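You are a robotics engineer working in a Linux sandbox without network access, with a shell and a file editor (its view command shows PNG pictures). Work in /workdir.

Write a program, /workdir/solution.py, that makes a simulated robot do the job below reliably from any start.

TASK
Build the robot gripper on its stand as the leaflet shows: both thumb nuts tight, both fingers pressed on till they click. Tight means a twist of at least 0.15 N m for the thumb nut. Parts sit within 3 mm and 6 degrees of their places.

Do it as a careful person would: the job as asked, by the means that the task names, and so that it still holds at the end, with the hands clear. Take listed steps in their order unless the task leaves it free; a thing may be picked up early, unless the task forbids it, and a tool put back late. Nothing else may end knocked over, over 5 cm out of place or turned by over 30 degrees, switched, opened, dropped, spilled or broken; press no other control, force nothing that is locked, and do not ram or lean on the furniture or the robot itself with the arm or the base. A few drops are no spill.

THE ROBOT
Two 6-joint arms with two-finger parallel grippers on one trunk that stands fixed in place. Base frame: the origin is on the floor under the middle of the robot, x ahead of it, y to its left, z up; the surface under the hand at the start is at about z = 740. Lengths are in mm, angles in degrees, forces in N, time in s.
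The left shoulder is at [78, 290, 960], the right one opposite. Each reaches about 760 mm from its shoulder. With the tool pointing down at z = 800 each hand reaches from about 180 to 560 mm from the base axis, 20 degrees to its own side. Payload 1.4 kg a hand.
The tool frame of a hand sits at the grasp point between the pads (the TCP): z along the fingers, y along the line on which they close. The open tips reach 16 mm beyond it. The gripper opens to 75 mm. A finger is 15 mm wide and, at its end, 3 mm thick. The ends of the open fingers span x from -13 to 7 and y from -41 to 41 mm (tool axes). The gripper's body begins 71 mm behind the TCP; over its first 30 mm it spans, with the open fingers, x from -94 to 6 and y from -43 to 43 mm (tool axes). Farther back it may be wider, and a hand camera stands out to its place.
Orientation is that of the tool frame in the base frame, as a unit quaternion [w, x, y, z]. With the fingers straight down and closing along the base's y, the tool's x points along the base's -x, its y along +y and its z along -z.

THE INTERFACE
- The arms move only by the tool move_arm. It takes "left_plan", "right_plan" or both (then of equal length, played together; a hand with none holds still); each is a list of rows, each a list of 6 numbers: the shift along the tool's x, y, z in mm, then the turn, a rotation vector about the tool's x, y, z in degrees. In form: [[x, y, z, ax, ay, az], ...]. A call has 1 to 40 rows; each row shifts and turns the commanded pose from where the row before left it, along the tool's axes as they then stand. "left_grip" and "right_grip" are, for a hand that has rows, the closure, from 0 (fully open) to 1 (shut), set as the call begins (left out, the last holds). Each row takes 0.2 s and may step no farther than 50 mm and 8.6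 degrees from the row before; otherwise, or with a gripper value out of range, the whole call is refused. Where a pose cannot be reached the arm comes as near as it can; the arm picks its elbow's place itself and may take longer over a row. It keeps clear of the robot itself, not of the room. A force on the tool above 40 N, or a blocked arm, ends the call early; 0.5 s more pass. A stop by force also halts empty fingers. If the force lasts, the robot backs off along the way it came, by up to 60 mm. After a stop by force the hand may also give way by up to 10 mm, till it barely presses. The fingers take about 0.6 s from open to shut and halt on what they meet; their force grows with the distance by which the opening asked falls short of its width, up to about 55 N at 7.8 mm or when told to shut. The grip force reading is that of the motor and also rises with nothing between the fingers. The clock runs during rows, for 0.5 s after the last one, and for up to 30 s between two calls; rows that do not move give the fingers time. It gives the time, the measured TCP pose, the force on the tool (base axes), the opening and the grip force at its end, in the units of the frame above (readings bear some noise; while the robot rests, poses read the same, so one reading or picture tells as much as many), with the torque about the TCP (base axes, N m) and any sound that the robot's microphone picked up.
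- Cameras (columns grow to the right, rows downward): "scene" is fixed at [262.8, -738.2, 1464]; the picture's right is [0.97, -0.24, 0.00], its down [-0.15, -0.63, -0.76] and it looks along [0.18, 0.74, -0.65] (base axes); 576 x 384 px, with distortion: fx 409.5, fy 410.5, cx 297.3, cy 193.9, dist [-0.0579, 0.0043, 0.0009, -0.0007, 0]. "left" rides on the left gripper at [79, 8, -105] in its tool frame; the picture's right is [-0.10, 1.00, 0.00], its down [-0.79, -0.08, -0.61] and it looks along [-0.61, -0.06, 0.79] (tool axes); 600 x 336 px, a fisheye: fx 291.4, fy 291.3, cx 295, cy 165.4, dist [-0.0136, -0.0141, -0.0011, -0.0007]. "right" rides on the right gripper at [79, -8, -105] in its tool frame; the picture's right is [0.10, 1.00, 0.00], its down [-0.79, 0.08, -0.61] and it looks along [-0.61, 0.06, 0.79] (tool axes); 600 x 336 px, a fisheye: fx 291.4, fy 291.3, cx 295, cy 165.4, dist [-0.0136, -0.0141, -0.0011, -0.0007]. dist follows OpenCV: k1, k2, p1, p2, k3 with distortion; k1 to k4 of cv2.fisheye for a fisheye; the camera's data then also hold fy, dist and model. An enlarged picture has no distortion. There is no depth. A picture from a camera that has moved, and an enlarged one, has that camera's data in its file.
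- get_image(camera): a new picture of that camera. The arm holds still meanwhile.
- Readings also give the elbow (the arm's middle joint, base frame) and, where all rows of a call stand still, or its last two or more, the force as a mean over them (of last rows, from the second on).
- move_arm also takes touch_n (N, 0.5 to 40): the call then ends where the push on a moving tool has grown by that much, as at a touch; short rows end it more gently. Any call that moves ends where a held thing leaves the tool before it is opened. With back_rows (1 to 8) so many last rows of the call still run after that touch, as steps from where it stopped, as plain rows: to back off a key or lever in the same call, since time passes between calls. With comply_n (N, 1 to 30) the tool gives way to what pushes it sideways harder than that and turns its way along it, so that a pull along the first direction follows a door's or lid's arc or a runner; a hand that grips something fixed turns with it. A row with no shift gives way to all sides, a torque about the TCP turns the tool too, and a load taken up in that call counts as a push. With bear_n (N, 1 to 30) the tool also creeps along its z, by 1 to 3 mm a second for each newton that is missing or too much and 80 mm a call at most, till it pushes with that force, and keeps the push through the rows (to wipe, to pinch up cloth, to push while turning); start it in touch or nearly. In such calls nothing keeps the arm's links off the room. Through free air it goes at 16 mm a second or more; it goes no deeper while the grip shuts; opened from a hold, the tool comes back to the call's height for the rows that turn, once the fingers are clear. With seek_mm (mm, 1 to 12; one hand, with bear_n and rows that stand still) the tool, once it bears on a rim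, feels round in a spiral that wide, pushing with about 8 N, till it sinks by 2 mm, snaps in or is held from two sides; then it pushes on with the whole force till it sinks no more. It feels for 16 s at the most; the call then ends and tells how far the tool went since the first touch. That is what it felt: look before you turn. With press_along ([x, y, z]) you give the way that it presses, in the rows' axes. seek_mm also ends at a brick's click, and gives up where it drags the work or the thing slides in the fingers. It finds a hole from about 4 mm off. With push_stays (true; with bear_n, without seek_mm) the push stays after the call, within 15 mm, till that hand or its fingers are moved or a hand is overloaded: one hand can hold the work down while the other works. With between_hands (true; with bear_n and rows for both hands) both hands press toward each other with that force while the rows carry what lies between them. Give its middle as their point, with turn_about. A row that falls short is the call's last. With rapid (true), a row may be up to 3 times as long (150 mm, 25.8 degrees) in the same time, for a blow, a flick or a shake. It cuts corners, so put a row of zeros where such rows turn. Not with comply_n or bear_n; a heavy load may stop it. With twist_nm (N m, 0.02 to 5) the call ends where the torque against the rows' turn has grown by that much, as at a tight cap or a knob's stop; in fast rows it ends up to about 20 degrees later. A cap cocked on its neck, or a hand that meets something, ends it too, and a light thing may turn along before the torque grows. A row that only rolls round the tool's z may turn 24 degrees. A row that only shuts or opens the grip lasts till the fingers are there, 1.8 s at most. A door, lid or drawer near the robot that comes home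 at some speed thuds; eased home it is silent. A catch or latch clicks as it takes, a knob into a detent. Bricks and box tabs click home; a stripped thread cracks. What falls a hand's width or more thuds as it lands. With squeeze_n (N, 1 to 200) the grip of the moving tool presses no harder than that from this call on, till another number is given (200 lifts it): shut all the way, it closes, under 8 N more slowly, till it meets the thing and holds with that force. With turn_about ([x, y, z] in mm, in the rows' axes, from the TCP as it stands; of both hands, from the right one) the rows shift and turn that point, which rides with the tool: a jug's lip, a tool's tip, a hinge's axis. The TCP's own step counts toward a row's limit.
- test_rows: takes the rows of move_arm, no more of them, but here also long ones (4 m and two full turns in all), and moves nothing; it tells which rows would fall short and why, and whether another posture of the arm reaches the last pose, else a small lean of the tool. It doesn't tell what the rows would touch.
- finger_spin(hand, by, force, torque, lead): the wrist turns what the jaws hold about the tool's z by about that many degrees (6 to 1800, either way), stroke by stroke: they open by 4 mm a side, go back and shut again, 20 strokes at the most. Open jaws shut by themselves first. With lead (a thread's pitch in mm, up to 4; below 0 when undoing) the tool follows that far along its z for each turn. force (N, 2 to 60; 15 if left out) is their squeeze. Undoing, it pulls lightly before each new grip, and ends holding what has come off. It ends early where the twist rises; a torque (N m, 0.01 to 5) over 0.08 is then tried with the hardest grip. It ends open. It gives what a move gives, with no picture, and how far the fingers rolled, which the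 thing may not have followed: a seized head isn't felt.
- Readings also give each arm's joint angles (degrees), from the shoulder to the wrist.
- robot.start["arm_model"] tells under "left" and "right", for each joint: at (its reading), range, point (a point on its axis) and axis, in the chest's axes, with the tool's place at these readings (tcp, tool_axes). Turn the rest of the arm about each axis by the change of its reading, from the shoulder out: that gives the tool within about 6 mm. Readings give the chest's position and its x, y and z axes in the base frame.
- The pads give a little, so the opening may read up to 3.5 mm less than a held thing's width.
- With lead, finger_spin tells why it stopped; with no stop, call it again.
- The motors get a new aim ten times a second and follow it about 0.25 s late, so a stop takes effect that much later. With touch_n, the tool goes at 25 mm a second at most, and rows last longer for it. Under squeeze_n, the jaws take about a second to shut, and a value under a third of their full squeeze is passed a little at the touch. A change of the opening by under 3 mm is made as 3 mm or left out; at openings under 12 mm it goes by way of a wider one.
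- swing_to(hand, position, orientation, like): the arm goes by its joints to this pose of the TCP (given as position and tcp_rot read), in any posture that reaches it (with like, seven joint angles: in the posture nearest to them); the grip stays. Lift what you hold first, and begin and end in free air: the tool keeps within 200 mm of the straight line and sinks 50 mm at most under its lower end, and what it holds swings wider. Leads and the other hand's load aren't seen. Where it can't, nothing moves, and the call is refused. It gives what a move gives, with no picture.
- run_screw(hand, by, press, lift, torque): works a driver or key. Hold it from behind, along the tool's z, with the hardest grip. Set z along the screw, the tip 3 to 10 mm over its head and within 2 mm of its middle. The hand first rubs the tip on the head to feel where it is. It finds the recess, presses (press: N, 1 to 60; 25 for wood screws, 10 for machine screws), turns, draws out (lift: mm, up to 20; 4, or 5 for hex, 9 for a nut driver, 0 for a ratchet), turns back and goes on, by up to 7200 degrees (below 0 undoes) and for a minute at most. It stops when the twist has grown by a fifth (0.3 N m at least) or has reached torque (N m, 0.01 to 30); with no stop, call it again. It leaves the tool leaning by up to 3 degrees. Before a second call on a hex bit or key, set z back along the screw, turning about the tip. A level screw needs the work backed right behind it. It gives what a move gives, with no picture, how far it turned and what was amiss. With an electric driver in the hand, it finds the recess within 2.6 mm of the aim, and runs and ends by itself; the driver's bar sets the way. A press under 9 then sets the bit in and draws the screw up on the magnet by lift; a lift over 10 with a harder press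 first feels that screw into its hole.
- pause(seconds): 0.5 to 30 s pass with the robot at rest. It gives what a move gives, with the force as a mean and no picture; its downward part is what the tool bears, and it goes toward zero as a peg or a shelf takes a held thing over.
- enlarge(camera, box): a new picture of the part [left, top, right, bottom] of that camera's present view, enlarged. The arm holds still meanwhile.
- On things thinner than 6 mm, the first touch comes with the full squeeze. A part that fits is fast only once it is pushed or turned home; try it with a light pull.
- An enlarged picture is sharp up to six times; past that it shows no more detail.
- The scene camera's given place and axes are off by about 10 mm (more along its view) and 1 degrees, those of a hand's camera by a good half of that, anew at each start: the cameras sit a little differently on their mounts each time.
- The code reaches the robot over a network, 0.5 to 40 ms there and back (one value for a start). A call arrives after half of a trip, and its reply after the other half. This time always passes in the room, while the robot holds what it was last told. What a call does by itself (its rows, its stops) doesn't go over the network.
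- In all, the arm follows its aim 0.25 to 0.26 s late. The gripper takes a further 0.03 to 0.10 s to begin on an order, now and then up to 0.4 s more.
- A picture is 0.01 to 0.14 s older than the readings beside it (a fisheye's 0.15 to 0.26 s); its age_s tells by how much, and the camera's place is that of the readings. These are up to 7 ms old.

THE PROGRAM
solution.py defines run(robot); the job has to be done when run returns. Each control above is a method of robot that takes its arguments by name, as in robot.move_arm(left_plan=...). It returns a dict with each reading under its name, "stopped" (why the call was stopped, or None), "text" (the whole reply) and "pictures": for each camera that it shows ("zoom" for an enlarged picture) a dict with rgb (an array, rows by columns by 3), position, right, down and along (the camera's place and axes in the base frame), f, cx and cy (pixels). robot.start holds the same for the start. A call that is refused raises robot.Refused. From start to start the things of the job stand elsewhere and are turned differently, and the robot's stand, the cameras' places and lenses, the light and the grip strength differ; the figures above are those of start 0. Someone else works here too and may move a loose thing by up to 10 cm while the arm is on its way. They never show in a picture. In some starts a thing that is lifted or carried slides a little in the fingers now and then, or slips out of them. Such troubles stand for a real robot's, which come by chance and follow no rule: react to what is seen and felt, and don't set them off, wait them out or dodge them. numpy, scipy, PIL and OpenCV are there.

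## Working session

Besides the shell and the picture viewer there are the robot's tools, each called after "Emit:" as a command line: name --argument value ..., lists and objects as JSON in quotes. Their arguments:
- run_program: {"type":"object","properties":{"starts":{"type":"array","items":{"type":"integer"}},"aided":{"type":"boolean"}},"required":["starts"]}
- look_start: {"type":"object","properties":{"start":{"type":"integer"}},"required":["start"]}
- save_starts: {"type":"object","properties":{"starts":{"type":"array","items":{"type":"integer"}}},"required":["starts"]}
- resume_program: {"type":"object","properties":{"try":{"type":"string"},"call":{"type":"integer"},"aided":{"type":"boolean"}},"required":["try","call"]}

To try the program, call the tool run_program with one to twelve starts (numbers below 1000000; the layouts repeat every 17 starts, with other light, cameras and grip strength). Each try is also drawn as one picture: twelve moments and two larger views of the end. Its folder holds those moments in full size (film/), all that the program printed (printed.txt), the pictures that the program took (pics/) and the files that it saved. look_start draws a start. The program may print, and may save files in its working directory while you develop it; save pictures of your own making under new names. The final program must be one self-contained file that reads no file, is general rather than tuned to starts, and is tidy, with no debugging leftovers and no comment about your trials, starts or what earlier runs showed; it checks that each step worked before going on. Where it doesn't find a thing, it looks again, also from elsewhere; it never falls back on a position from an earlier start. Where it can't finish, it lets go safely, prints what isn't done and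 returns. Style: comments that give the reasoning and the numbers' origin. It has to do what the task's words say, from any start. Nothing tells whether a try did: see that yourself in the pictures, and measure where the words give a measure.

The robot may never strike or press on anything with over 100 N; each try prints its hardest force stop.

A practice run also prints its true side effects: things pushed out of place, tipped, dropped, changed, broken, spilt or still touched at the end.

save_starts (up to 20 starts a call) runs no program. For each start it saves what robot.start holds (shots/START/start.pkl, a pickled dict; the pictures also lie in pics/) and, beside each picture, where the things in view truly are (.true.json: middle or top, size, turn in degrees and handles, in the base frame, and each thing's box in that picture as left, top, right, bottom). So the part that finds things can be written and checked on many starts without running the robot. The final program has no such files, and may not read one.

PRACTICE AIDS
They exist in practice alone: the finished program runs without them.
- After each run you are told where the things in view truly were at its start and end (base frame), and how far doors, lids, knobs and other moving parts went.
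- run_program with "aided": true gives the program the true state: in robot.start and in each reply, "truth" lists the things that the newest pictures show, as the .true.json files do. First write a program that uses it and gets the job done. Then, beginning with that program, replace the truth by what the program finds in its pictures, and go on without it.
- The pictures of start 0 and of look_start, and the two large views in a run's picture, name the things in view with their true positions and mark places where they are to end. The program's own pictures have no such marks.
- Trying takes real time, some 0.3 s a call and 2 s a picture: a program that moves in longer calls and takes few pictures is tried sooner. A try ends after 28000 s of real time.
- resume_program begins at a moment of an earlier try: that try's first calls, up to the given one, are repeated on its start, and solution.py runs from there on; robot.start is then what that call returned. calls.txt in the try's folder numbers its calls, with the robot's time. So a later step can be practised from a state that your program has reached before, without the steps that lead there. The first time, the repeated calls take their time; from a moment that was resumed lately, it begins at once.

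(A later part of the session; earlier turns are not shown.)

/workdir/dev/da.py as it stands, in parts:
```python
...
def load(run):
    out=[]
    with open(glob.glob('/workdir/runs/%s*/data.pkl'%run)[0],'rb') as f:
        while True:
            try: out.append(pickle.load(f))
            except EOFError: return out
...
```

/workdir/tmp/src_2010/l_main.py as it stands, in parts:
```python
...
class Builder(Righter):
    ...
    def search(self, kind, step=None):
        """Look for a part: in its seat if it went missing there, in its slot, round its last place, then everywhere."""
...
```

```bash
cd /workdir && sed -n 55,150p src/d_shapes.py; sed -n 1,95p src/i_grasp.py; ls runs/056_start206 runs/056_start206/film; cat runs/056_start206/printed.txt
```

```text
X, Y, Z = np.eye(3)
UP, OVER = np.eye(3), rot_x(180)

MOTOR = Kind("motor", 1, "black", Model(
    [Rod(0, 0, 15, 0, 30.6, "steel"), Rod(0, 0, 15, 30.6, 42.3, "black"), Rod(0, 0, 3, 42.3, 56.8, "steel"),
     Rod(0, 0, 3, 56.8, 58, "steel", top=2)]),
    0, [(Y, 30, (0, 0, 31), 0), (Y, 30, (0, 0, 23), 1)], [UP, rot_y(90)])

CAPACITOR = Kind("capacitor", 1, "blue", Model([Rod(0, 0, 8, 0, 29.6, "blue"), Rod(0, 0, 6.5, 29, 29.7, "bright")]),
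                 0, [(Y, 16, (0, 0, 21), 0), (Y, 16, (0, 0, 25), 2)], [UP, rot_y(90), OVER])

BOARD = Kind("driver board", 1, "green", Model([block(1.05, 17, (0, 36), "green"), block(3.95, 9, (15.6, 30.4), "black")]),
             180, [(X, 8, (0, 0, 25), 0), (X, 8, (0, 0, 30), 1), (Y, 34, (0, 0, 27), 1)], [rot_y(90), rot_y(90) @ rot_y(10)])

SHELL = Kind("shell", 1, "grey", Model([block(72, 28, (0, 46), "cream")], [block(69, 25, (-1, 47))]),
             180, [(Y, 56, (0, 0, 34), 0), (Y, 56, (-20, 0, 36), 2), (Y, 56, (20, 0, 36), 2), (Z, 46, (0, 16, 23), 3),
                   (X, 3, (70.5, 0, 36), 4), (X, 3, (-70.5, 0, 36), 4)],
             [UP, rot_x(90)])

DECK = Kind("deck", 1, "grey", Model(
    [block(72, 28, (0, 6), "slate"), block(72, (24.7, 28), (6, 16.6), "slate"), block(72, (-28, -24.7), (6, 16.6), "slate"),
     block((24, 72), 10.9, (6, 16.6), "slate"), block((-72, -24), 10.9, (6, 16.6), "slate")],
    [Rod(x, 0, 3.55, 0, 16.6) for x in STUDS] + [Rod(0, 0, 4.9, 0, 6)]),
    180, [(Y, 56, (0, 0, 11.5), 0), (Z, 16.6, (0, 22, 8.3), 3), (Z, 16.6, (0, -22, 8.3), 3)],
    [UP, OVER, rot_x(90)])

PINION = Kind("pinion", 1, "brass", Model(
    [Rod(0, 0, 11.1, 0, 9, "brass"), Rod(0, 0, 7, 9, 20, "brass")]
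    + [Hull(apply(pose(rot_z(a)), [(r, s * w, z) for r, w in ((10.8, 1.27), (13.75, 0.6)) for s in (-1, 1) for z in (0, 9)]),
            "brass") for a in range(0, 360, 18)], [Rod(0, 0, 3.33, 0, 20)]),
    0, [(Y, 14, (0, 0, 20.7), 0), (Y, 14, (0, 0, 22), 2)], [UP, OVER, rot_y(90), rot_y(110)], pattern=18.0)

RACK = Kind("rack", 2, "grey", Model(
    [block(41, (-6.25, 3.8), (0, 10), "steel"), block((-13.5, 2.5), (-4.5, 3.3), (10, 22), "steel"),
     block((-11.4, 0.4), (-4.5, 3.3), (22, 32.8), "steel"), block((-11.4, 0.4), (-4.5, 3.3), (32.8, 34), "steel", taper=1.2)]
    + [Hull([(x + s * w, y, z) for y, w in ((3.5, 1.5), (6.4, 0.5)) for s in (-1, 1) for z in (0, 10)], "steel")
       for x in -35 + 3.92 * np.arange(20)]),
    360, [(Y, 8, (-5.5, -0.6, 21), 0), (X, 16, (-5.5, -0.6, 20.5), 0.5), (Y, 8, (-5.5, -0.6, 28), 1), (Z, 10, (12, -1, 5), 3)],
    [UP, rot_x(90), rot_x(-95)])

COVER = Kind("cover", 1, "grey", Model(
    [block(72, 28, (0, 5.8), "steel")],
    [Rod(x, 0, 3.6, 0, 5.8) for x in STUDS] + [Rod(0, 0, 8.4, 0, 5.8), block((1, 51), (13.2, 23.6), (0, 5.8)),
                                               block((-51, -1), (-23.6, -13.2), (0, 5.8))]),
    180, [(Y, 56, (0, 0, 4), 0), (Y, 56, (0, 0, 7), 0.7), (Z, 5.8, (-14, 20, 2.9), 3), (Z, 5.8, (14, -20, 2.9), 3)],
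    [UP, OVER])

NUT = Kind("thumb nut", 2, "brass",
           Model([Rod(0, 0, 7, 0, 7, "brass"), Rod(0, 0, 10.9, 7, 18, "brass")], [Rod(0, 0, 3.28, 0, 18)]),
           0, [(Y, 22, (0, 0, 12), 0), (Y, 22, (0, 0, 17.5), 2)], [UP, OVER, rot_y(90), rot_y(60)])

FINGER = Kind("finger", 2, "orange", Model(
    [block(8.93, 17.85, (0, 17.3), "orange"), block(4.46, (0.47, 16.45), (17.3, 64.5), "orange"),
     block(4.46, (0.47, 16.45), (64.5, 66), "orange", taper=1.45)],
    [block(6.3, (-14.5, -5.8), (0, 13))]),
    360, [(Y, 16, (0, 8.5, 34), 0), (Y, 16, (0, 8.5, 50), 1), (Y, 36, (0, 0, 11), 1), (X, 9, (0, 8.5, 50), 1),
          (X, 9, (0, 8.5, 32), 1), (X, 18, (0, 0, 11), 0), (Z, 66, (0, 8.5, 33), 3), (Y, 16, (0, 8.5, 60), 3)],
    [rot_y(95.3), rot_y(-95.3), UP, rot_x(-91.7), rot_x(111)])

SLEEVE = np.vstack([block(7.8, 11.35, (0, 22.8)).corners, block(8.4, 9.9, (2.5, 21)).corners])  # with its ribs
PAD = Kind("finger pad", 2, "black", Model(
    [Hull(SLEEVE, "black", smooth=True), pebble(7.95, 11.35, (22.6, 25.7), 1.1, "black")], [block(5.1, 8.6, (0, 22.8))]),
    180, [(X, 16, (0, 0, 16), 0), (Y, 23, (0, 0, 16), 0.5), (X, 16, (0, 0, 13), 1), (Y, 23, (0, 0, 13), 1.5)],
    [UP, OVER, rot_y(90), rot_x(90)])

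MAST = Kind("mast", 1, "grey", Model([block(7, 7, (0, 58.5), "steel"), block(7, 7, (58.5, 60), "steel", taper=1.5)]),
            90, [(Y, 14, (0, 0, 48), 0), (Y, 14, (0, 0, 54), 1), (Y, 14, (0, 0, 36), 1)], [UP, rot_y(90)])

CAMERA = Kind("camera", 1, "black", Model(
    [block(21, 11.9, (0, 8.9), "black"), block(20.75, 11.5, (8.9, 23.6), "black")]
    + [Rod(x, 0, 6.05, 23.6, 25.6, "bright") for x in (-12, 12)],
    [block(7.6, 7.6, (0, 8.9))] + [Rod(x, 0, 4.35, 25.4, 25.6) for x in (-12, 12)]),
    180, [(Y, 24, (0, 0, 14), 0), (X, 42, (0, 0, 14), 0), (Y, 24, (0, 0, 11.5), 1), (X, 42, (0, 0, 11.5), 1)],
    [UP, OVER, rot_x(90), rot_y(90)])

# Masses in kg, from the arm's sag under the heavier parts; the others weigh too little to matter.
MOTOR.mass, SHELL.mass, DECK.mass, COVER.mass = 0.12, 0.06, 0.18, 0.11

KINDS = [MOTOR, CAPACITOR, BOARD, SHELL, DECK, PINION, RACK, COVER, NUT, FINGER, PAD, MAST, CAMERA]

# Board, mast and cover are laid out on wooden fixtures, and are looked for together with these.
HELD_UP = [(BOARD, BOARD.model, shift(0, 0, 5.7)), (MAST, MAST.model, shift(51, 0, 5.7))]
FULL_HOLDER = Kind("holder", 0, "wood", Model(HOLDER.pieces + [
    Hull(apply(T, piece.corners), piece.tint) for _, model, T in HELD_UP for piece in model.pieces]), 360, [], [UP])
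FULL_HOLDER.members = HELD_UP + [(None, HOLDER, np.eye(4))]
FULL_REST = Kind("rest", 0, "grey", COVER.model, 180, [], [])
FULL_REST.rests, FULL_REST.members = [shift(0, 0, 18)], [(COVER, COVER.model, np.eye(4)), (None, REST, shift(0, 0, -18))]

HOLDER_SET, REST_SET = {HOLDER, BOARD.model, MAST.model}, {REST, COVER.model}

# How the kit is laid out: the fingers lie on a side and all else stands upright.
LAID_OUT = [(kind, kind.rests[:2 if kind is FINGER else 1]) for kind in KINDS + [FULL_HOLDER, FULL_REST]
            if kind not in (BOARD, MAST, COVER)]
ANY_WAY = ([(kind, kind.rests) for kind in KINDS + [FULL_HOLDER, FULL_REST]]
           + [(BOARD, [shift(0, 0, 5.7)]), (MAST, [shift(0, 0, 5.7)]), (COVER, FULL_REST.rests)])

from h_find import *


# ----------------------------------------------------------------------------------------------
# Choosing grips: which arm takes a part how, and whether it has to set it down on the way.
# ----------------------------------------------------------------------------------------------

STANDOFF = 55.0  # the hand stops this far short of a part, to look at it
REGRASP = 7.0  # what setting a part down and taking it anew costs, on the scale of the grips' costs
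# Turns of a hand out of true that the closing jaws make good: one jaw raised, more lean, another heading.
SKEWS = np.array(list(product((0, -8, 8, -16, 16), (0, -3.3, 3.3), (0, -10, 10, -20, 20, -28, 28, -36, 36, -44, 44))), float)
LOOSE = RACK, FINGER, PAD, MAST, CAMERA  # these have play in their seats, and give way to a light touch
STACKED = MOTOR, SHELL, DECK, COVER  # these lie flat, but the later steps push them about by some 0.6 mm
CAPS = PAD, CAMERA  # these slip over the tip of a tall part, which a push would rock


class Stuck(Halt):
    """There is no way on from here that the planner knows."""


class Holds:
    """Ways to hold a part: for each the tool's pose in the part's frame, the width and a cost."""

    def __init__(self, found, taken=False):
        self.found = found
        self.tools, self.widths, self.costs = (np.array(v, float) for v in zip(*found))
        self.corners = np.array([hand_corners(w + 10) for w in self.widths])
        self.taken = np.arange(len(found)) >= len(found) - taken  # the last one may be the grip that a hand has now


def own_depth(model, T, width):
    """How far a hand at T, in a part's frame, keeps off that part; its body has to keep 4 mm more."""
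    inside = apply(inv(T), model.skin())
    return min(hand_depth(inside, width).min(), BODY_BULK.depth(inside).min() - 4)


@lru_cache(maxsize=None)
def holds_of(kind):
    found = []
    for axis, width, point, cost in kind.grips:
        for y in (axis, -axis):
            for angle in range(0, 360, 10):
                z = turn(angle * y) @ np.roll(axis, 1)
                R = np.c_[np.cross(y, z), y, z]
                T = pose(R, point - R @ PINCH)
                found.append((T, width, cost))
                # Where the part lies too low for that, the jaws take less of it and keep 2.5 mm off the table.
                # Of the thin cover that leaves very little.
                for rest in kind.rests:
                    rise = 2.5 - apply(rest @ T, hand_corners(width))[:, 2].min()
                    if 0.7 < rise < 9 and abs(rest[2, :3] @ y) < 0.1 and rest[2, :3] @ z < -0.5:
                        found.append((shift(*rise * rest[2, :3]) @ T, width, cost + 0.2 * rise + 4 * (kind is COVER)))
    # The jaws have to close on the right place even if the hand comes 2 mm too far.
    return Holds([(T, width, cost) for T, width, cost in found if own_depth(kind.model, T @ shift(0, 0, 2), width) > -0.6])


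def skewed(tools, widths, skews):
    """Rows of tool poses, each row turned about the jaws' tips by one of the skews. The higher jaw keeps its height."""
    tips = tools @ np.r_[PINCH, 1]
    tips[..., 2] -= np.abs(np.sin(np.radians(skews[:, :1]))) * widths / 2
    facing = spin(2, np.degrees(np.arctan2(-tools[..., 0, 1], tools[..., 1, 1])))
    roll, pitch, yaw = (spin(k, skews[:, k, None]) for k in range(3))
    R = facing @ yaw @ roll @ pitch @ np.swapaxes(facing, -1, -2) @ tools[..., :3, :3]
    return poses(R, tips[..., :3] - R @ PINCH)


class Site:
    """A pose at which an arm is to take or leave a part, with a cost for each hold. The costs come
    from the reach alone at first; check() adds what the surroundings allow."""

    def __init__(self, room, arm, thing, holds, W, extra=0.0, step=None, skews=SKEWS[:1]):
        self.room, self.arm, self.thing, self.holds, self.step = room, arm, thing, holds, step
        self.parts, self.checked = np.tile(W @ thing.kind.turns, (len(skews), 1, 1)), {}
        skews = np.repeat(skews, len(thing.kind.turns), 0)
        self.skewed = np.hypot(skews[:, 0], skews[:, 2])
        self.tools = self.parts[:, None] @ holds.tools
        if skews.any():
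            self.tools = skewed(self.tools, holds.widths, skews)
        floor = (holds.corners @ self.tools[..., 2, :3, None])[..., 0].min(-1) + self.tools[..., 2, 3] - room.table
        rise = np.clip(2.2 - floor, 0, 3.0 * skews.any())
        self.tools[..., 2, 3] += rise
        floor += rise
        usable = (self.tools[..., 2, 2] < -0.15) & (floor > np.where(holds.taken, -10, 1.8))
        tools = self.tools[usable]
        raised, backed = shift(0, 0, step.clear + 8 if step else 30) @ tools, tools @ shift(0, 0, -STANDOFF)
        q = [arm.chain.joints(T) for T in ([tools, raised] if step else [tools, raised, backed])]
        margin = np.min([arm.margin(angles) for angles in q], 0)
        margin += 2.5 * np.broadcast_to(holds.taken, usable.shape)[usable]
        leaning = np.degrees(np.arccos(np.clip(-tools[:, 2, 2], -1, 1)))
        # The camera sees best from 20 to 60 degrees above a part; from straight above the jaws hide its foot.
        view = np.degrees(np.arcsin(unit(tools[:, :3, :3] @ (arm.mount()[:3, 3] - PINCH))[:, 2]))
        cost = (leaning / 45) ** 2 + (np.maximum(16 - margin, 0) / 7) ** 2 + np.maximum(4 - floor[usable], 0) / 2
        cost += np.maximum(np.abs(view - 40) - 22, 0) / (7 if step else 25) + np.maximum(5 - view, 0) / 4
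        if step:
            # A nearly stretched arm makes poor small moves.
runs/056_start206:
calls.txt
film
film.png
pics
printed.txt
solution.py

runs/056_start206/film:
00_0s.png
01_50s.png
02_96s.png
03_159s.png
04_230s.png
05_319s.png
06_503s.png
07_691s.png
08_898s.png
09_1049s.png
10_1244s.png
11_1423s.png
The gripper is built.
```

View /workdir/runs/056_start209/film.png

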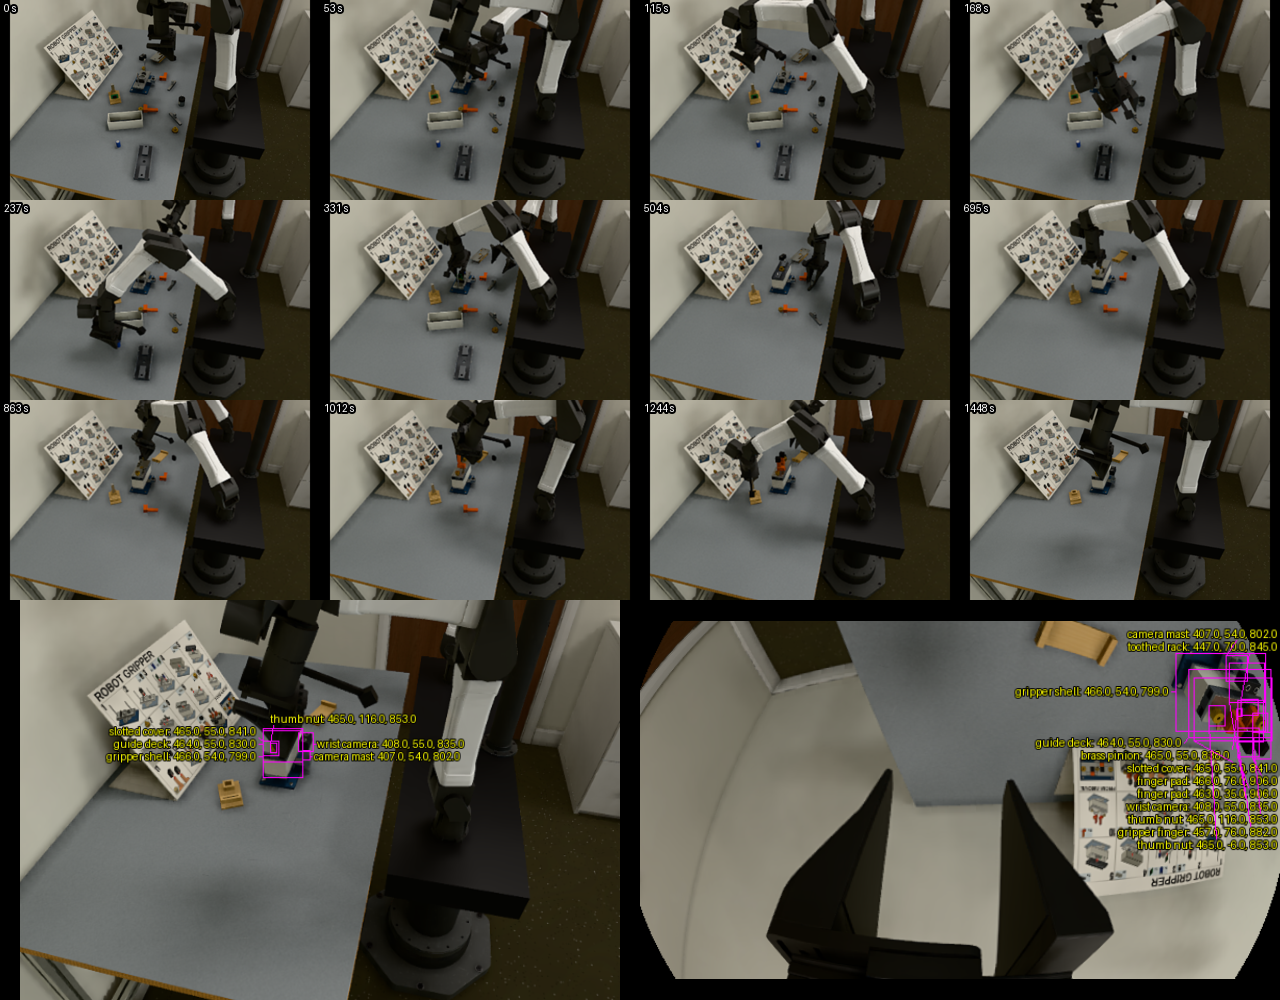

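```bash
cd /workdir && head -c 1500 runs/056_start206/calls.txt; echo; grep -n "finger_spin" runs/056_start206/calls.txt | cut -c1-300; grep -c -i "click" runs/056_start2*/calls.txt; ls runs/056_start206/pics | head -5; ls runs/056_start206/pics | wc -l; ls tmp | grep -i leaf; ls shots | head -30; df -h /workdir | tail -1
```

```text
1 0.8 s swing_to
2 1.5 s swing_to
3 3.7 s move_arm
4 3.7 s enlarge
5 5.0 s enlarge
6 5.2 s enlarge
7 8.0 s move_arm
8 9.8 s move_arm
9 9.8 s enlarge
10 14.8 s move_arm
11 14.8 s enlarge
12 19.3 s move_arm
13 19.4 s enlarge
14 23.8 s move_arm
15 23.9 s enlarge
16 24.2 s enlarge
17 27.5 s move_arm
18 27.5 s enlarge
19 32.1 s move_arm
20 36.2 s move_arm
21 36.2 s enlarge
22 44.7 s move_arm
23 44.7 s enlarge
24 49.7 s move_arm
25 49.8 s enlarge
26 55.7 s move_arm
27 55.7 s enlarge
28 56.4 s enlarge
29 59.1 s move_arm
30 59.2 s enlarge
31 62.5 s move_arm
32 62.5 s enlarge
33 65.6 s move_arm
34 65.7 s enlarge
35 72.6 s move_arm
36 72.6 s enlarge
37 77.8 s move_arm
38 77.9 s enlarge
39 80.3 s move_arm
40 80.3 s enlarge
41 85.7 s move_arm
42 85.8 s enlarge
43 90.3 s move_arm
44 90.3 s enlarge
45 95.9 s move_arm
46 96.0 s enlarge
47 100.5 s move_arm
48 100.5 s enlarge
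49 107.1 s move_arm
50 107.1 s enlarge
51 110.5 s move_arm
52 110.5 s enlarge
53 115.5 s move_arm
54 115.6 s enlarge
55 120.5 s move_arm
56 120.5 s enlarge
57 123.2 s move_arm
58 123.3 s enlarge
59 125.7 s move_arm
60 125.8 s enlarge
61 129.1 s move_arm
62 129.2 s enlarge
63 132.4 s move_arm
64 132.5 s enlarge
65 134.9 s move_arm
66 135.0 s enlarge
67 138.3 s move_arm
68 138.4 s enlarge
69 146.9 s move_arm
70 147.7 s swing_to
71 147.8 s enlarge
72 149.9 s move_arm
73 149.9 s enlarge
74 152.6 s move_arm
75 154.4 s move_arm
76 154.4 s enlarge
77 158.7 s move_arm
78 166.2 s move_arm
79 166.2 s enlarge
80 168.6 s move_arm
81
runs/056_start204/calls.txt:0
runs/056_start205/calls.txt:0
runs/056_start206/calls.txt:0
runs/056_start207/calls.txt:0
runs/056_start208/calls.txt:0
runs/056_start209/calls.txt:0
runs/056_start210/calls.txt:0
runs/056_start211/calls.txt:0
runs/056_start212/calls.txt:0
runs/056_start213/calls.txt:0
runs/056_start214/calls.txt:0
runs/056_start215/calls.txt:0
000_left.json
000_left.png
000_right.json
000_right.png
000_scene.json
742
0
1
10
11
12
13
14
15
16
2
3
4
5
6
7
8
9
/dev/vda        252G   41G   42G  50% /
```

```bash
cd /workdir && python - <<'EOF'
import json,glob
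f=sorted(glob.glob('shots/*/pics/*scene*.true.json')+glob.glob('shots/*/*scene*.true.json'))[0]
d=json.load(open(f)); print(f)
for t in (d if isinstance(d,list) else d.get('things',d)): print(t)
EOF
cat src/k_screw.py
```

```text
shots/0/pics/000_scene.true.json
{'name': 'gear motor', 'centre': [417.0, 171.0, 769.0], 'size': [30.0, 30.0, 58.0], 'yaw': 158.0, 'tilt': 0, 'foot_top_z': [740.0, 798.0], 'box': [265, 163, 276, 183]}
{'name': 'driver board', 'centre': [565.0, 219.0, 764.0], 'size': [8.0, 34.0, 36.0], 'yaw': -102.0, 'tilt': 2, 'foot_top_z': [746.0, 782.0], 'box': [310, 151, 322, 159]}
{'name': 'capacitor', 'centre': [284.0, 62.0, 755.0], 'size': [16.0, 16.0, 30.0], 'yaw': 88.0, 'tilt': 0, 'foot_top_z': [740.0, 770.0], 'box': [225, 203, 232, 216]}
{'name': 'gripper shell', 'centre': [556.0, 348.0, 763.0], 'size': [144.0, 56.0, 46.0], 'yaw': -17.0, 'tilt': 0, 'foot_top_z': [740.0, 786.0], 'box': [279, 124, 325, 146]}
{'name': 'guide deck', 'centre': [418.0, 301.0, 748.0], 'size': [144.0, 56.0, 17.0], 'yaw': -78.0, 'tilt': 0, 'foot_top_z': [740.0, 757.0], 'box': [248, 137, 281, 170]}
{'name': 'brass pinion', 'centre': [418.0, -31.0, 750.0], 'size': [22.0, 22.0, 20.0], 'yaw': -167.0, 'tilt': 0, 'foot_top_z': [740.0, 760.0], 'box': [282, 222, 293, 233]}
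{'name': 'slotted cover', 'centre': [624.0, -335.0, 761.0], 'size': [144.0, 56.0, 6.0], 'yaw': -89.0, 'tilt': 0, 'foot_top_z': [758.0, 764.0], 'box': [393, 277, 453, 344]}
{'name': 'toothed rack', 'centre': [631.0, 443.0, 757.0], 'size': [82.0, 12.0, 34.0], 'yaw': -6.0, 'tilt': 0, 'foot_top_z': [740.0, 774.0], 'box': [304, 115, 328, 125]}
{'name': 'finger pad', 'centre': [425.0, -357.0, 753.0], 'size': [16.0, 23.0, 26.0], 'yaw': 33.0, 'tilt': 0, 'foot_top_z': [740.0, 766.0], 'box': [323, 332, 339, 352]}
{'name': 'toothed rack', 'centre': [429.0, 489.0, 757.0], 'size': [82.0, 12.0, 34.0], 'yaw': 157.0, 'tilt': 0, 'foot_top_z': [740.0, 774.0], 'box': [251, 115, 268, 126]}
{'name': 'finger pad', 'centre': [348.0, -51.0, 753.0], 'size': [16.0, 23.0, 26.0], 'yaw': -125.0, 'tilt': 0, 'foot_top_z': [740.0, 766.0], 'box': [256, 230, 267, 243]}
{'name': 'camera mast', 'centre': [554.0, 169.0, 776.0], 'size': [14.0, 14.0, 60.0], 'yaw': -102.0, 'tilt': 0, 'foot_top_z': [746.0, 806.0], 'box': [315, 154, 321, 170]}
{'name': 'wrist camera', 'centre': [491.0, -240.0, 752.0], 'size': [42.0, 24.0, 24.0], 'yaw': -38.0, 'tilt': 0, 'foot_top_z': [740.0, 764.0], 'box': [332, 276, 354, 298]}
{'name': 'thumb nut', 'centre': [552.0, -122.0, 749.0], 'size': [22.0, 22.0, 18.0], 'yaw': -80.0, 'tilt': 0, 'foot_top_z': [740.0, 758.0], 'box': [347, 237, 356, 248]}
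{'name': 'gripper finger', 'centre': [426.0, 48.0, 748.0], 'size': [18.0, 36.0, 66.0], 'yaw': -168.0, 'tilt': 96, 'foot_top_z': [735.0, 760.0], 'box': [270, 195, 296, 211]}
{'name': 'thumb nut', 'centre': [421.0, -221.0, 749.0], 'size': [22.0, 22.0, 18.0], 'yaw': -147.0, 'tilt': 0, 'foot_top_z': [740.0, 758.0], 'box': [304, 281, 315, 293]}
from j_work import *


# ----------------------------------------------------------------------------------------------
# Running a thumb nut down. Most studs lie beyond the reach of an upright hand, so the hand leans
# and swings round the stud, stroke by stroke.
# ----------------------------------------------------------------------------------------------

NUT_OPENING = 35.0  # leaves 6 mm on each side of the head for the swing back
SWING_STEP = 6.0  # degrees
PITCH = 1.0  # mm a turn
TWIST = 0.3  # N m: the task asks for 0.15, and the joints' friction blurs the reading by about 0.1


class Screwer(Fitter):
    def best_swing(self, thing, seat):
        """The arm, and the tool's poses in the nut's frame, of the longest clockwise swing that is free."""
        tried, best = [], (0.0, None, None)
        for arm, slant in product(self.arms, range(-45, 46, 5)):
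            R = rot_y(180 + slant)
            holds = poses(spin(2, -np.arange(0, 720, SWING_STEP)), (0, 0, 0)) @ pose(R, 14 * Z - R @ PINCH)
            margins = [arm.margin(arm.chain.joints(shift(0, 0, up) @ seat @ holds)) for up in (-6, 0, 25)]
            tried.append((arm, holds, np.min(margins, 0) > 5, 1 - abs(slant) / 150))
        for arm, holds, usable, worth in sorted(tried, key=lambda t: -t[3] * len(longest_run(t[2]))):
            run = longest_run(usable)
            if len(run) * worth <= best[0]:
                break
            tools = shift(0, 0, -6) @ seat @ holds[run]
            run = run[longest_run([self.hand_gap(T, NUT_OPENING, [thing]) > 2.5
                                   and self.link_gap(arm, arm.chain.joints(T)) > 8 for T in tools])]
            best = max(best, (len(run) * worth, arm, holds[run]), key=lambda b: b[0])
        if best[0] < 8:
            raise Stuck("no hand can turn the thumb nut")
        LOG('swing', best[1].side, SWING_STEP * (len(best[2]) - 1), 180 - lean(best[2][0]))  # dev
        return best[1:]

    def stroke(self, arm, tools, hard):
        """Grip at the first of some tool poses, swing through them, and let go. The end of a hard stroke
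        is slow, as the robot feels a twist only then; tells whether that twist came to TWIST."""
        path, tight = arm.chain.joints(tools), False
        quick = path[-8 if hard else -1::-3][::-1]
        arm.follow(np.vstack([np.tile(path[0], (4, 1)), quick]), 0, free=False, rapid=True, squeeze_n=200 if hard else 22)
        if hard and arm.relax():
            arm.follow(path[-7:], rest=0, free=False, twist_nm=TWIST)
            tight = "torque" in (arm.reply["stopped"] or "")
        LOG('  stroke', hard, tight, arm.width, arm.moment[2], arm.read[5])  # dev
        arm.relax(opening=NUT_OPENING)
        if arm.lost_aim:
            arm.find_aim()
        return tight

    def tighten(self, step):
        """Run a nut down with a light grip, watching its height. Then turn it with the hardest grip until
        the robot has twice felt the twist. The jaws slip at about 0.5 N m, which does the thread no harm."""
        thing, seat = self.placed[step], step.seat(self)
        thing.pose = seat @ shift(0, 0, self.offset(thing, step)[1][2])
        arm, holds = self.best_swing(thing, seat)
        cameras = [arm] + self.post_watcher(arm, seat @ holds[::3], thing, thing.pose)
        self.travel(arm, arm.chain.joints(shift(0, 0, 25) @ seat @ holds[0]), NUT_OPENING, rest=0)
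        descent = PITCH * SWING_STEP * (len(holds) - 1) / 360
        felt, expected = 0, np.inf
        for _ in range(9):
            arm.find_aim()
            self.observe(cameras, thing, step, 0.4)
            height = self.offset(thing, step)[1][2] + step.thread
            LOG(' nut at', height, expected)  # dev
            hard = height < 1.0 or height > expected + 0.6 or felt > 0
            for _ in range(int(max(2.2 if hard else min(height - 0.2, 2.2), 1.01 * descent) / descent)):
                thing.pose = seat @ shift(0, 0, max(height, 0) - step.thread)
                self.swing_back(arm, thing.pose @ holds)
                felt = felt + 1 if self.stroke(arm, thing.pose @ holds, hard) else 0
                expected = height = height - descent * (felt == 0)
                if felt >= 2 and height < 2:
                    thing.pose = seat @ shift(0, 0, -step.thread)
                    return self.retreat(arm)
        self.retreat(arm)
        raise Stuck("a thumb nut won't get tight")

    def swing_back(self, arm, tools):
        """Bring the open hand to the first of the poses of a swing, by way of those in between."""
        now = norm((tools[:, :3, :3] - arm.tool()[:3, :3]).reshape(-1, 9)).argmin()
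        if now > 3:
            arm.follow(arm.chain.joints(tools[:now - 2:3][::-1]), free=False, rapid=True)
        else:
            arm.glide(tools[0], 9)


def longest_run(flags):
    """The indices of the longest stretch of true flags."""
    edges = np.flatnonzero(np.diff(np.r_[0, flags, 0])).reshape(-1, 2)
    return np.arange(*max(edges, key=lambda e: e[1] - e[0], default=(0, 0)))
```

```bash
cd /workdir && ls; ls tmp | head -100 | tr '\n' ' '; ls runs | head -30 | tr '\n' ' '; ls runs/056_start208/pics | tail -12; cat src/l_main.py
```

```text
dev
pics
runs
shots
solution.py
src
start0
tmp
a.py a.txt b.txt ba.py cal10.pkl cal27.pkl calb10.pkl calb27.pkl d.py e1.py e2.py f1.py f2.py f3.py f4.py f5.py f6.py g.py g1.py g2.py g3.py g4.py g5.py guard.pkl h1.py h2.py h3.py h4.py h5.py l.txt l1.png l1_s.png l2.png l2_s.png lay.py left.png m.png m1.png m2.png mem.log nud.npy obs.pkl p.txt p1.txt p2.txt reach.py right.png scene.png sol.py src_0940 src_1030 src_1440 src_1715 src_1750 src_2005 src_2010 standT.pkl stub.py synth2.txt synth_1_0_finger.pkl synth_2_14_nut.pkl synth_2_26_finger.pkl synth_2_26_shell.pkl synth_2_2_finger.pkl synth_2_38_cover.pkl synth_2_38_deck.pkl synth_2_3_finger.pkl synth_2_3_nut.pkl synth_2_40_finger.pkl synth_2_41_deck.pkl synth_2_60_finger.pkl synth_2_77_finger.pkl synth_2_78_finger.pkl t.py top.py v1.py w.py w1.txt w181.py w2.txt 002_start0 003_start5 004_start0 005_start0 005_start1 005_start4 005_start5 006_start10 007_start10 007_start27 008_start10 009_start10 009_start3 010_start10 011_start10 011_start3 011_start7 012_start10 013_start0 013_start1 013_start2 013_start3 013_start4 013_start5 013_start6 013_start7 013_start8 014_start11 014_start12 014_start13 984_zoom.json
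984_zoom.png
985_zoom.json
985_zoom.png
988_zoom.json
988_zoom.png
989_zoom.json
989_zoom.png
995_zoom.json
995_zoom.png
996_zoom.json
996_zoom.png
from k_tilt import *
import sys  # dev


# ----------------------------------------------------------------------------------------------
# The whole job: the steps in their order, and what to do when one of them goes wrong.
# ----------------------------------------------------------------------------------------------

class Builder(Righter):
    def __init__(self, robot):
        super().__init__(robot)
        self.done = []
        self.doubted = False  # whether a part that no grip fits has had its second look in this step

    def search(self, kind, step=None):
        """Look for a part: in its seat if it went missing there, in its slot, round its last place, then everywhere."""
        places, near = self.tiles(35), self.last_seen
        self.last_seen = None
        if near is not None:
            if step and norm((near - step.seat(self)[:3, 3])[:2]) < 40 + kind.model.radius and self.fell_in(step):
                return
            spot = np.r_[near[:2], self.table]
            ring = [spot + rot_z(a) @ [130, 0, 0] for a in (0, 180, 90, 270)]
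            ring = [p for p in ring if self.walls[1].depth(p + [0, 0, 5]) > 0 and p[0] > 180]
            places = [spot] + ring + sorted(places, key=lambda p: norm(p - spot))
        places = [W[:3, 3] for own, W in self.slots() if own is kind] + places
        if not self.survey(places, None, [kind]) and not self.survey(self.tiles(-25), None, [kind]):
            raise Stuck("the %s is nowhere to be seen" % kind.name)

    def fell_in(self, step):
        """Whether a part that went missing over its seat is to be seen in it or on its rim."""
        thing = Thing(step.kind, step.seat(self))
        cameras = self.watch_with_both(thing)
        self.things.append(thing)
        try:
            self.check_seat(cameras, thing, step, step.rim, 0.3)
        except Halt:
            pass
        self.last_seen = None
        return thing in self.things

    def recover(self):
        """Get both hands free, and know their places again."""
        for arm in self.arms:
            if arm.lost_aim:
                arm.find_aim()
            if arm.held:
                self.check_hold(arm)
            elif arm.opening < 1:
                arm.relax(opening=arm.width + 14)
            for _ in range(4 if arm.held else 1):  # the shell has to rise by 85 mm to leave the studs
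                if self.gap(arm, arm.joints(), alone=True) < 10:
                    self.lift(arm, 25) if arm.held else self.retreat(arm)
            arm.forget_fix()

    def leg(self, thing, step):
        """Take the next leg of a part's way; tells whether it has arrived. A grip that fails is shunned."""
        try:
            h, site = self.plan(thing, step)
        except Stuck:
            if self.holder(thing):
                self.put_away(self.holder(thing))
            if not self.doubted:
                self.doubted = True
                self.lose(thing, "no grip fits the %s as it seems to lie")
            raise
        part, _, opening = site.choice(h)
        arm, carried = site.arm, site.arm.held is not None
        try:
            if not carried:
                self.fetch(thing, h, site)
            elif site.step:
                self.fit_part(arm, step, part, opening)
            else:
                self.set_down(arm, part, opening)
        except Halt:
            self.shunned.append((arm, site.holds.tools[h], bool(site.step)))
            self.fresh_grip = False
            raise
        for hand in self.arms:
            hand.forget_fix()
        return carried and site.step is step

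    def pick(self, kind, step):
        """The part in hand, or else the loose one of a kind that is nearest to the seat."""
        held = [arm.held[0] for arm in self.arms if arm.held]
        return (held + sorted(self.loose(kind), key=lambda t: norm(t.middle() - step.seat(self)[:3, 3])))[0]

    def bring(self, kind, step=None, thing=None):
        """Bring a part of a kind to its seat, or a given one to a free spot, whatever happens on the way."""
        self.shunned, self.doubted, trouble, moved = [], False, None, []
        for _ in range(24):
            try:
                if trouble:
                    trouble = self.recover()
                if self.last_seen is not None or sum(t.kind is kind and not t.built for t in self.things) == 0:
                    self.search(kind, step)
                if step in self.placed or (not step and thing not in self.things):
                    return
                thing = self.pick(kind, step) if step else thing
                if self.leg(thing, step):
                    return
            except Stuck:
                if not (step and thing and self.make_room(thing, moved)):
                    raise
            except (Halt, self.robot.Refused) as halt:
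                LOG('HALT', halt)  # dev
                trouble = halt
        raise Stuck(str(trouble or "the %s never got to its place" % kind.name))

    def make_room(self, thing, moved):
        """Move the nearest loose neighbour of a part that no grip can get at, of those not moved before."""
        near = [t for t in self.standing([thing] + moved) if t.kind and not t.built and t.kind not in (BOARD, MAST, COVER)
                and norm(t.middle() - thing.middle()) < 130 + t.model.radius]
        if near and thing in self.standing():
            moved.append(min(near, key=lambda t: norm(t.middle() - thing.middle()) - t.model.radius))
            self.move_aside(moved[-1])
            return True
        return False

    def move_aside(self, thing):
        try:
            self.bring(thing.kind, thing=thing)
        except Stuck:
            self.let_go()

    def fasten(self, step):
        for attempt in range(4):
            try:
                return self.tighten(step)
            except (Halt, self.robot.Refused):
                LOG('HALT', sys.exc_info()[1])  # dev
                if attempt == 3:
                    raise
                self.recover()

    def set_aside(self):
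        """Take loose parts away from the stand while they can still be reached. One that had to be looked
        for anew gets its turn in the next round."""
        for _ in range(3):
            things = self.walled_in()
            for thing in things:
                self.move_aside(thing)
            if not things:
                return

    def build(self):
        for arm in self.arms:
            arm.find_aim()
        self.find_all()
        self.set_aside()
        for step in STEPS:
            self.bring(step.kind, step)
            if step.thread:
                self.fasten(step)
            self.done.append(step)
        self.final_check()

    def final_check(self):
        """Right the fingers in turn, till both are found in place. Their racks mesh with one pinion, so work on
        one may stir the other."""
        calm, misses = 0, {}
        for step in PAD_STEPS * 4:
            if calm < 2:
                try:
                    self.recover()
                    misses[step] = self.pad_miss(self.watch_with_both(self.placed[step], 15), step)
                    calm += 1
                    if norm(misses[step]) > PAD_MISS:
                        calm, misses[step] = 0, self.right_finger(step)
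                except (Halt, self.robot.Refused):
                    LOG('HALT', sys.exc_info()[1])  # dev
                    calm = 0
        self.done = [step for step in self.done if norm(misses.get(step, np.zeros(2))) < 3]

    def let_go(self):
        """Put a part that is still in hand on the table."""
        for arm in self.arms:
            for _ in range(3):
                try:
                    self.recover()
                    if arm.held:
                        self.leg(arm.held[0], None)
                except (Halt, self.robot.Refused):
                    continue

    def withdraw(self):
        """Leave everything standing, with both hands empty and far from it."""
        self.let_go()
        for arm in self.arms + self.arms[:1]:
            self.park(arm)


def run(robot):
    builder = Builder(robot)
    try:
        builder.build()
    except (Halt, robot.Refused) as halt:
        print("Stopped:", halt)
    finally:
        builder.withdraw()
        left = [step.kind.name for step in STEPS if step not in builder.done]
        print("Not done: " + ", ".join(left) if left else "The gripper is built.")
```

View /workdir/tmp/l1.png

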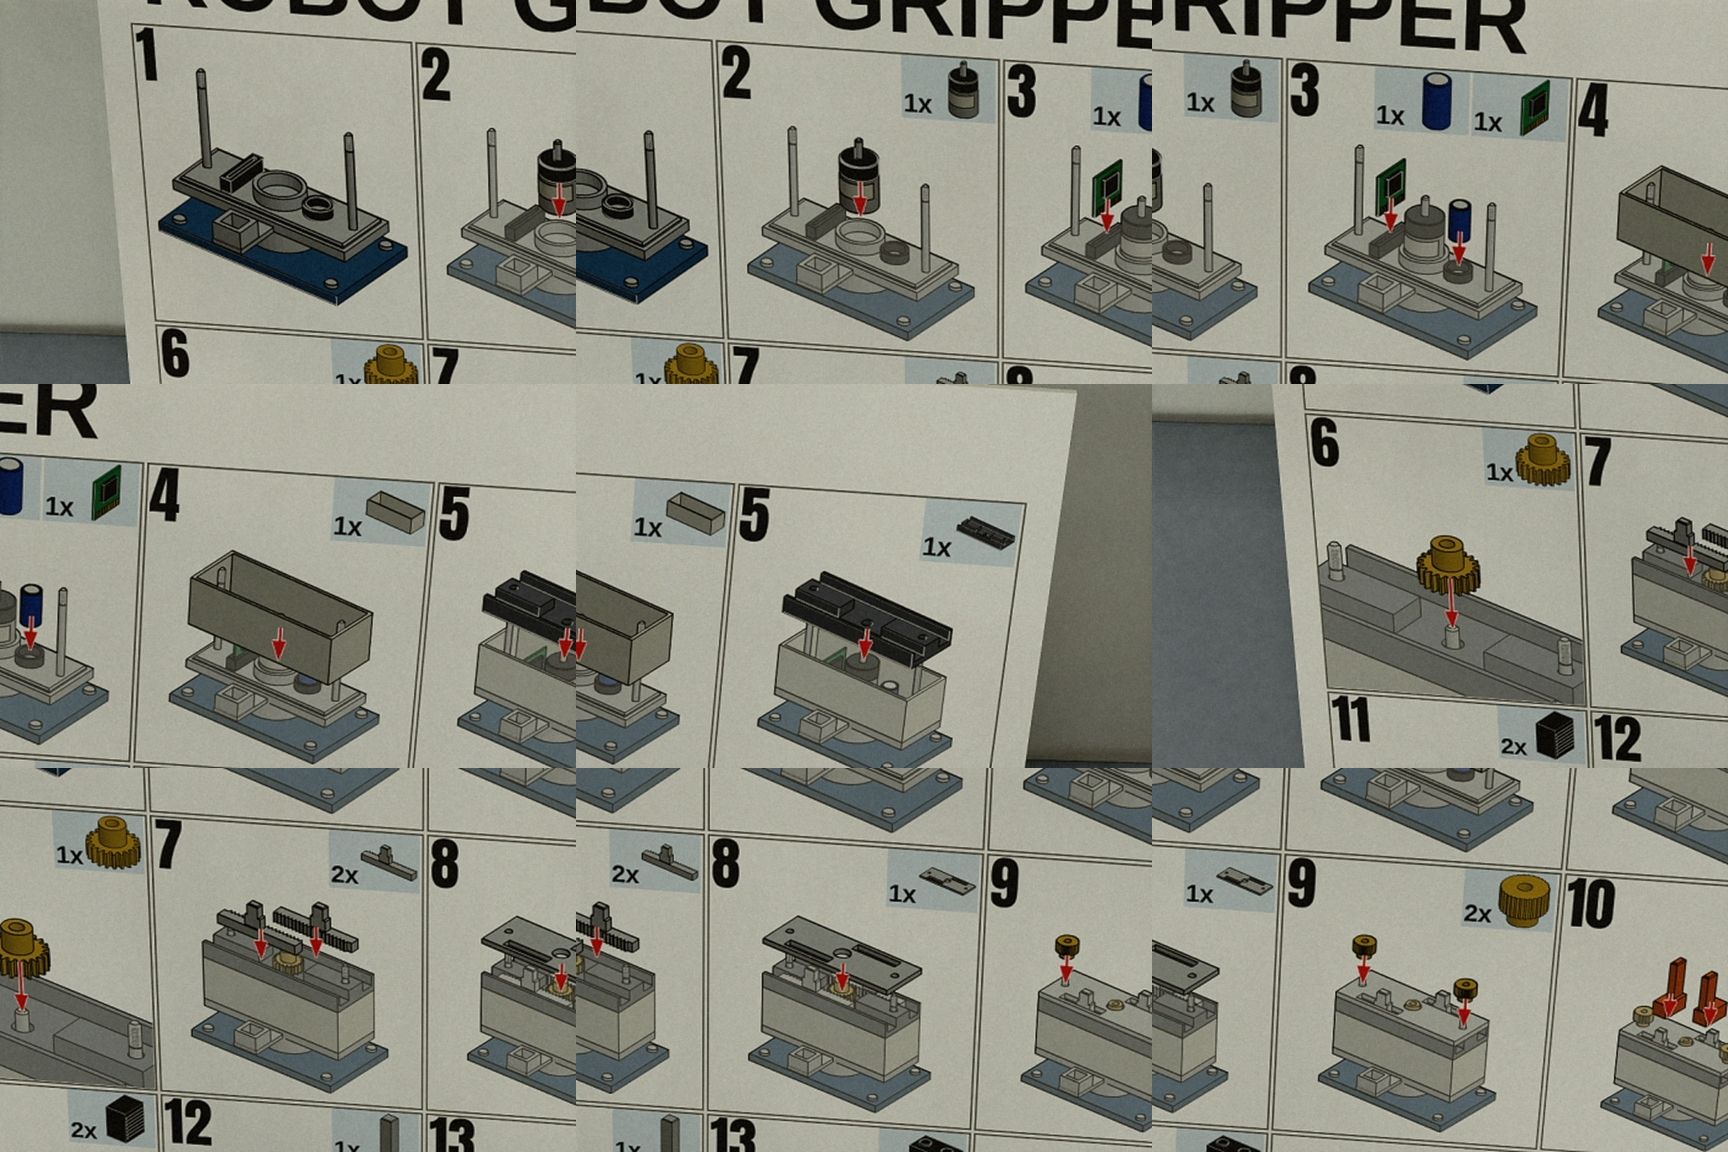

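View /workdir/runs/056_start208/pics/995_zoom.png

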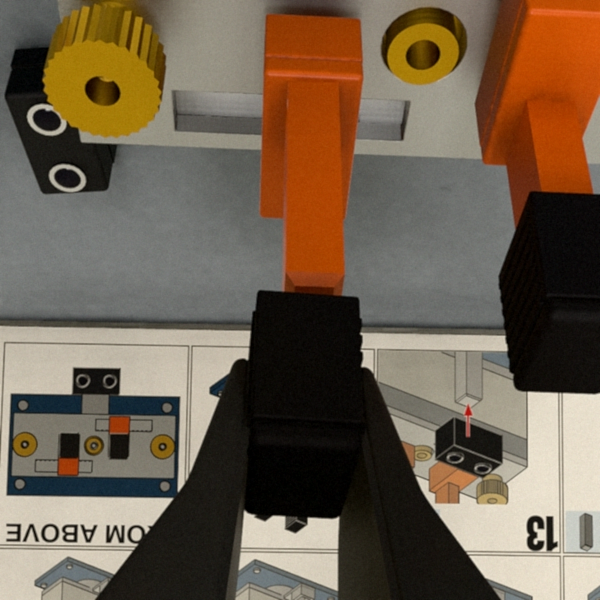

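```bash
cd /workdir && python - <<'EOF'
import cv2,glob,numpy as np,re
fs=sorted(glob.glob('runs/056_start208/pics/*_zoom.png'),key=lambda f:int(re.search(r'(\d+)_zoom',f).group(1)))
ids=[int(re.search(r'(\d+)_zoom',f).group(1)) for f in fs]
sel=[f for f,i in zip(fs,ids) if i>900]
print(len(sel))
sel=sel[::max(1,len(sel)//24)][:24]
ims=[]
for f in sel:
    im=cv2.imread(f); im=cv2.resize(im,(300,300)); im=(255*(im/255.)**0.6).astype(np.uint8); cv2.putText(im,f.split('/')[-1][:-9],(5,20),0,0.7,(0,0,255),2); ims.append(im)
while len(ims)%6: ims.append(np.zeros_like(ims[0]))
cv2.imwrite('tmp/m.png',np.vstack([np.hstack(ims[i:i+6]) for i in range(0,len(ims),6)]))
im=cv2.imread('runs/056_start208/pics/995_zoom.png')[170:540,220:600]
im=(255*(im/255.)**0.45).astype(np.uint8)
cv2.imwrite('tmp/m1.png',cv2.resize(im,None,fx=2.5,fy=2.5,interpolation=cv2.INTER_CUBIC))
EOF
```

```text
95
```

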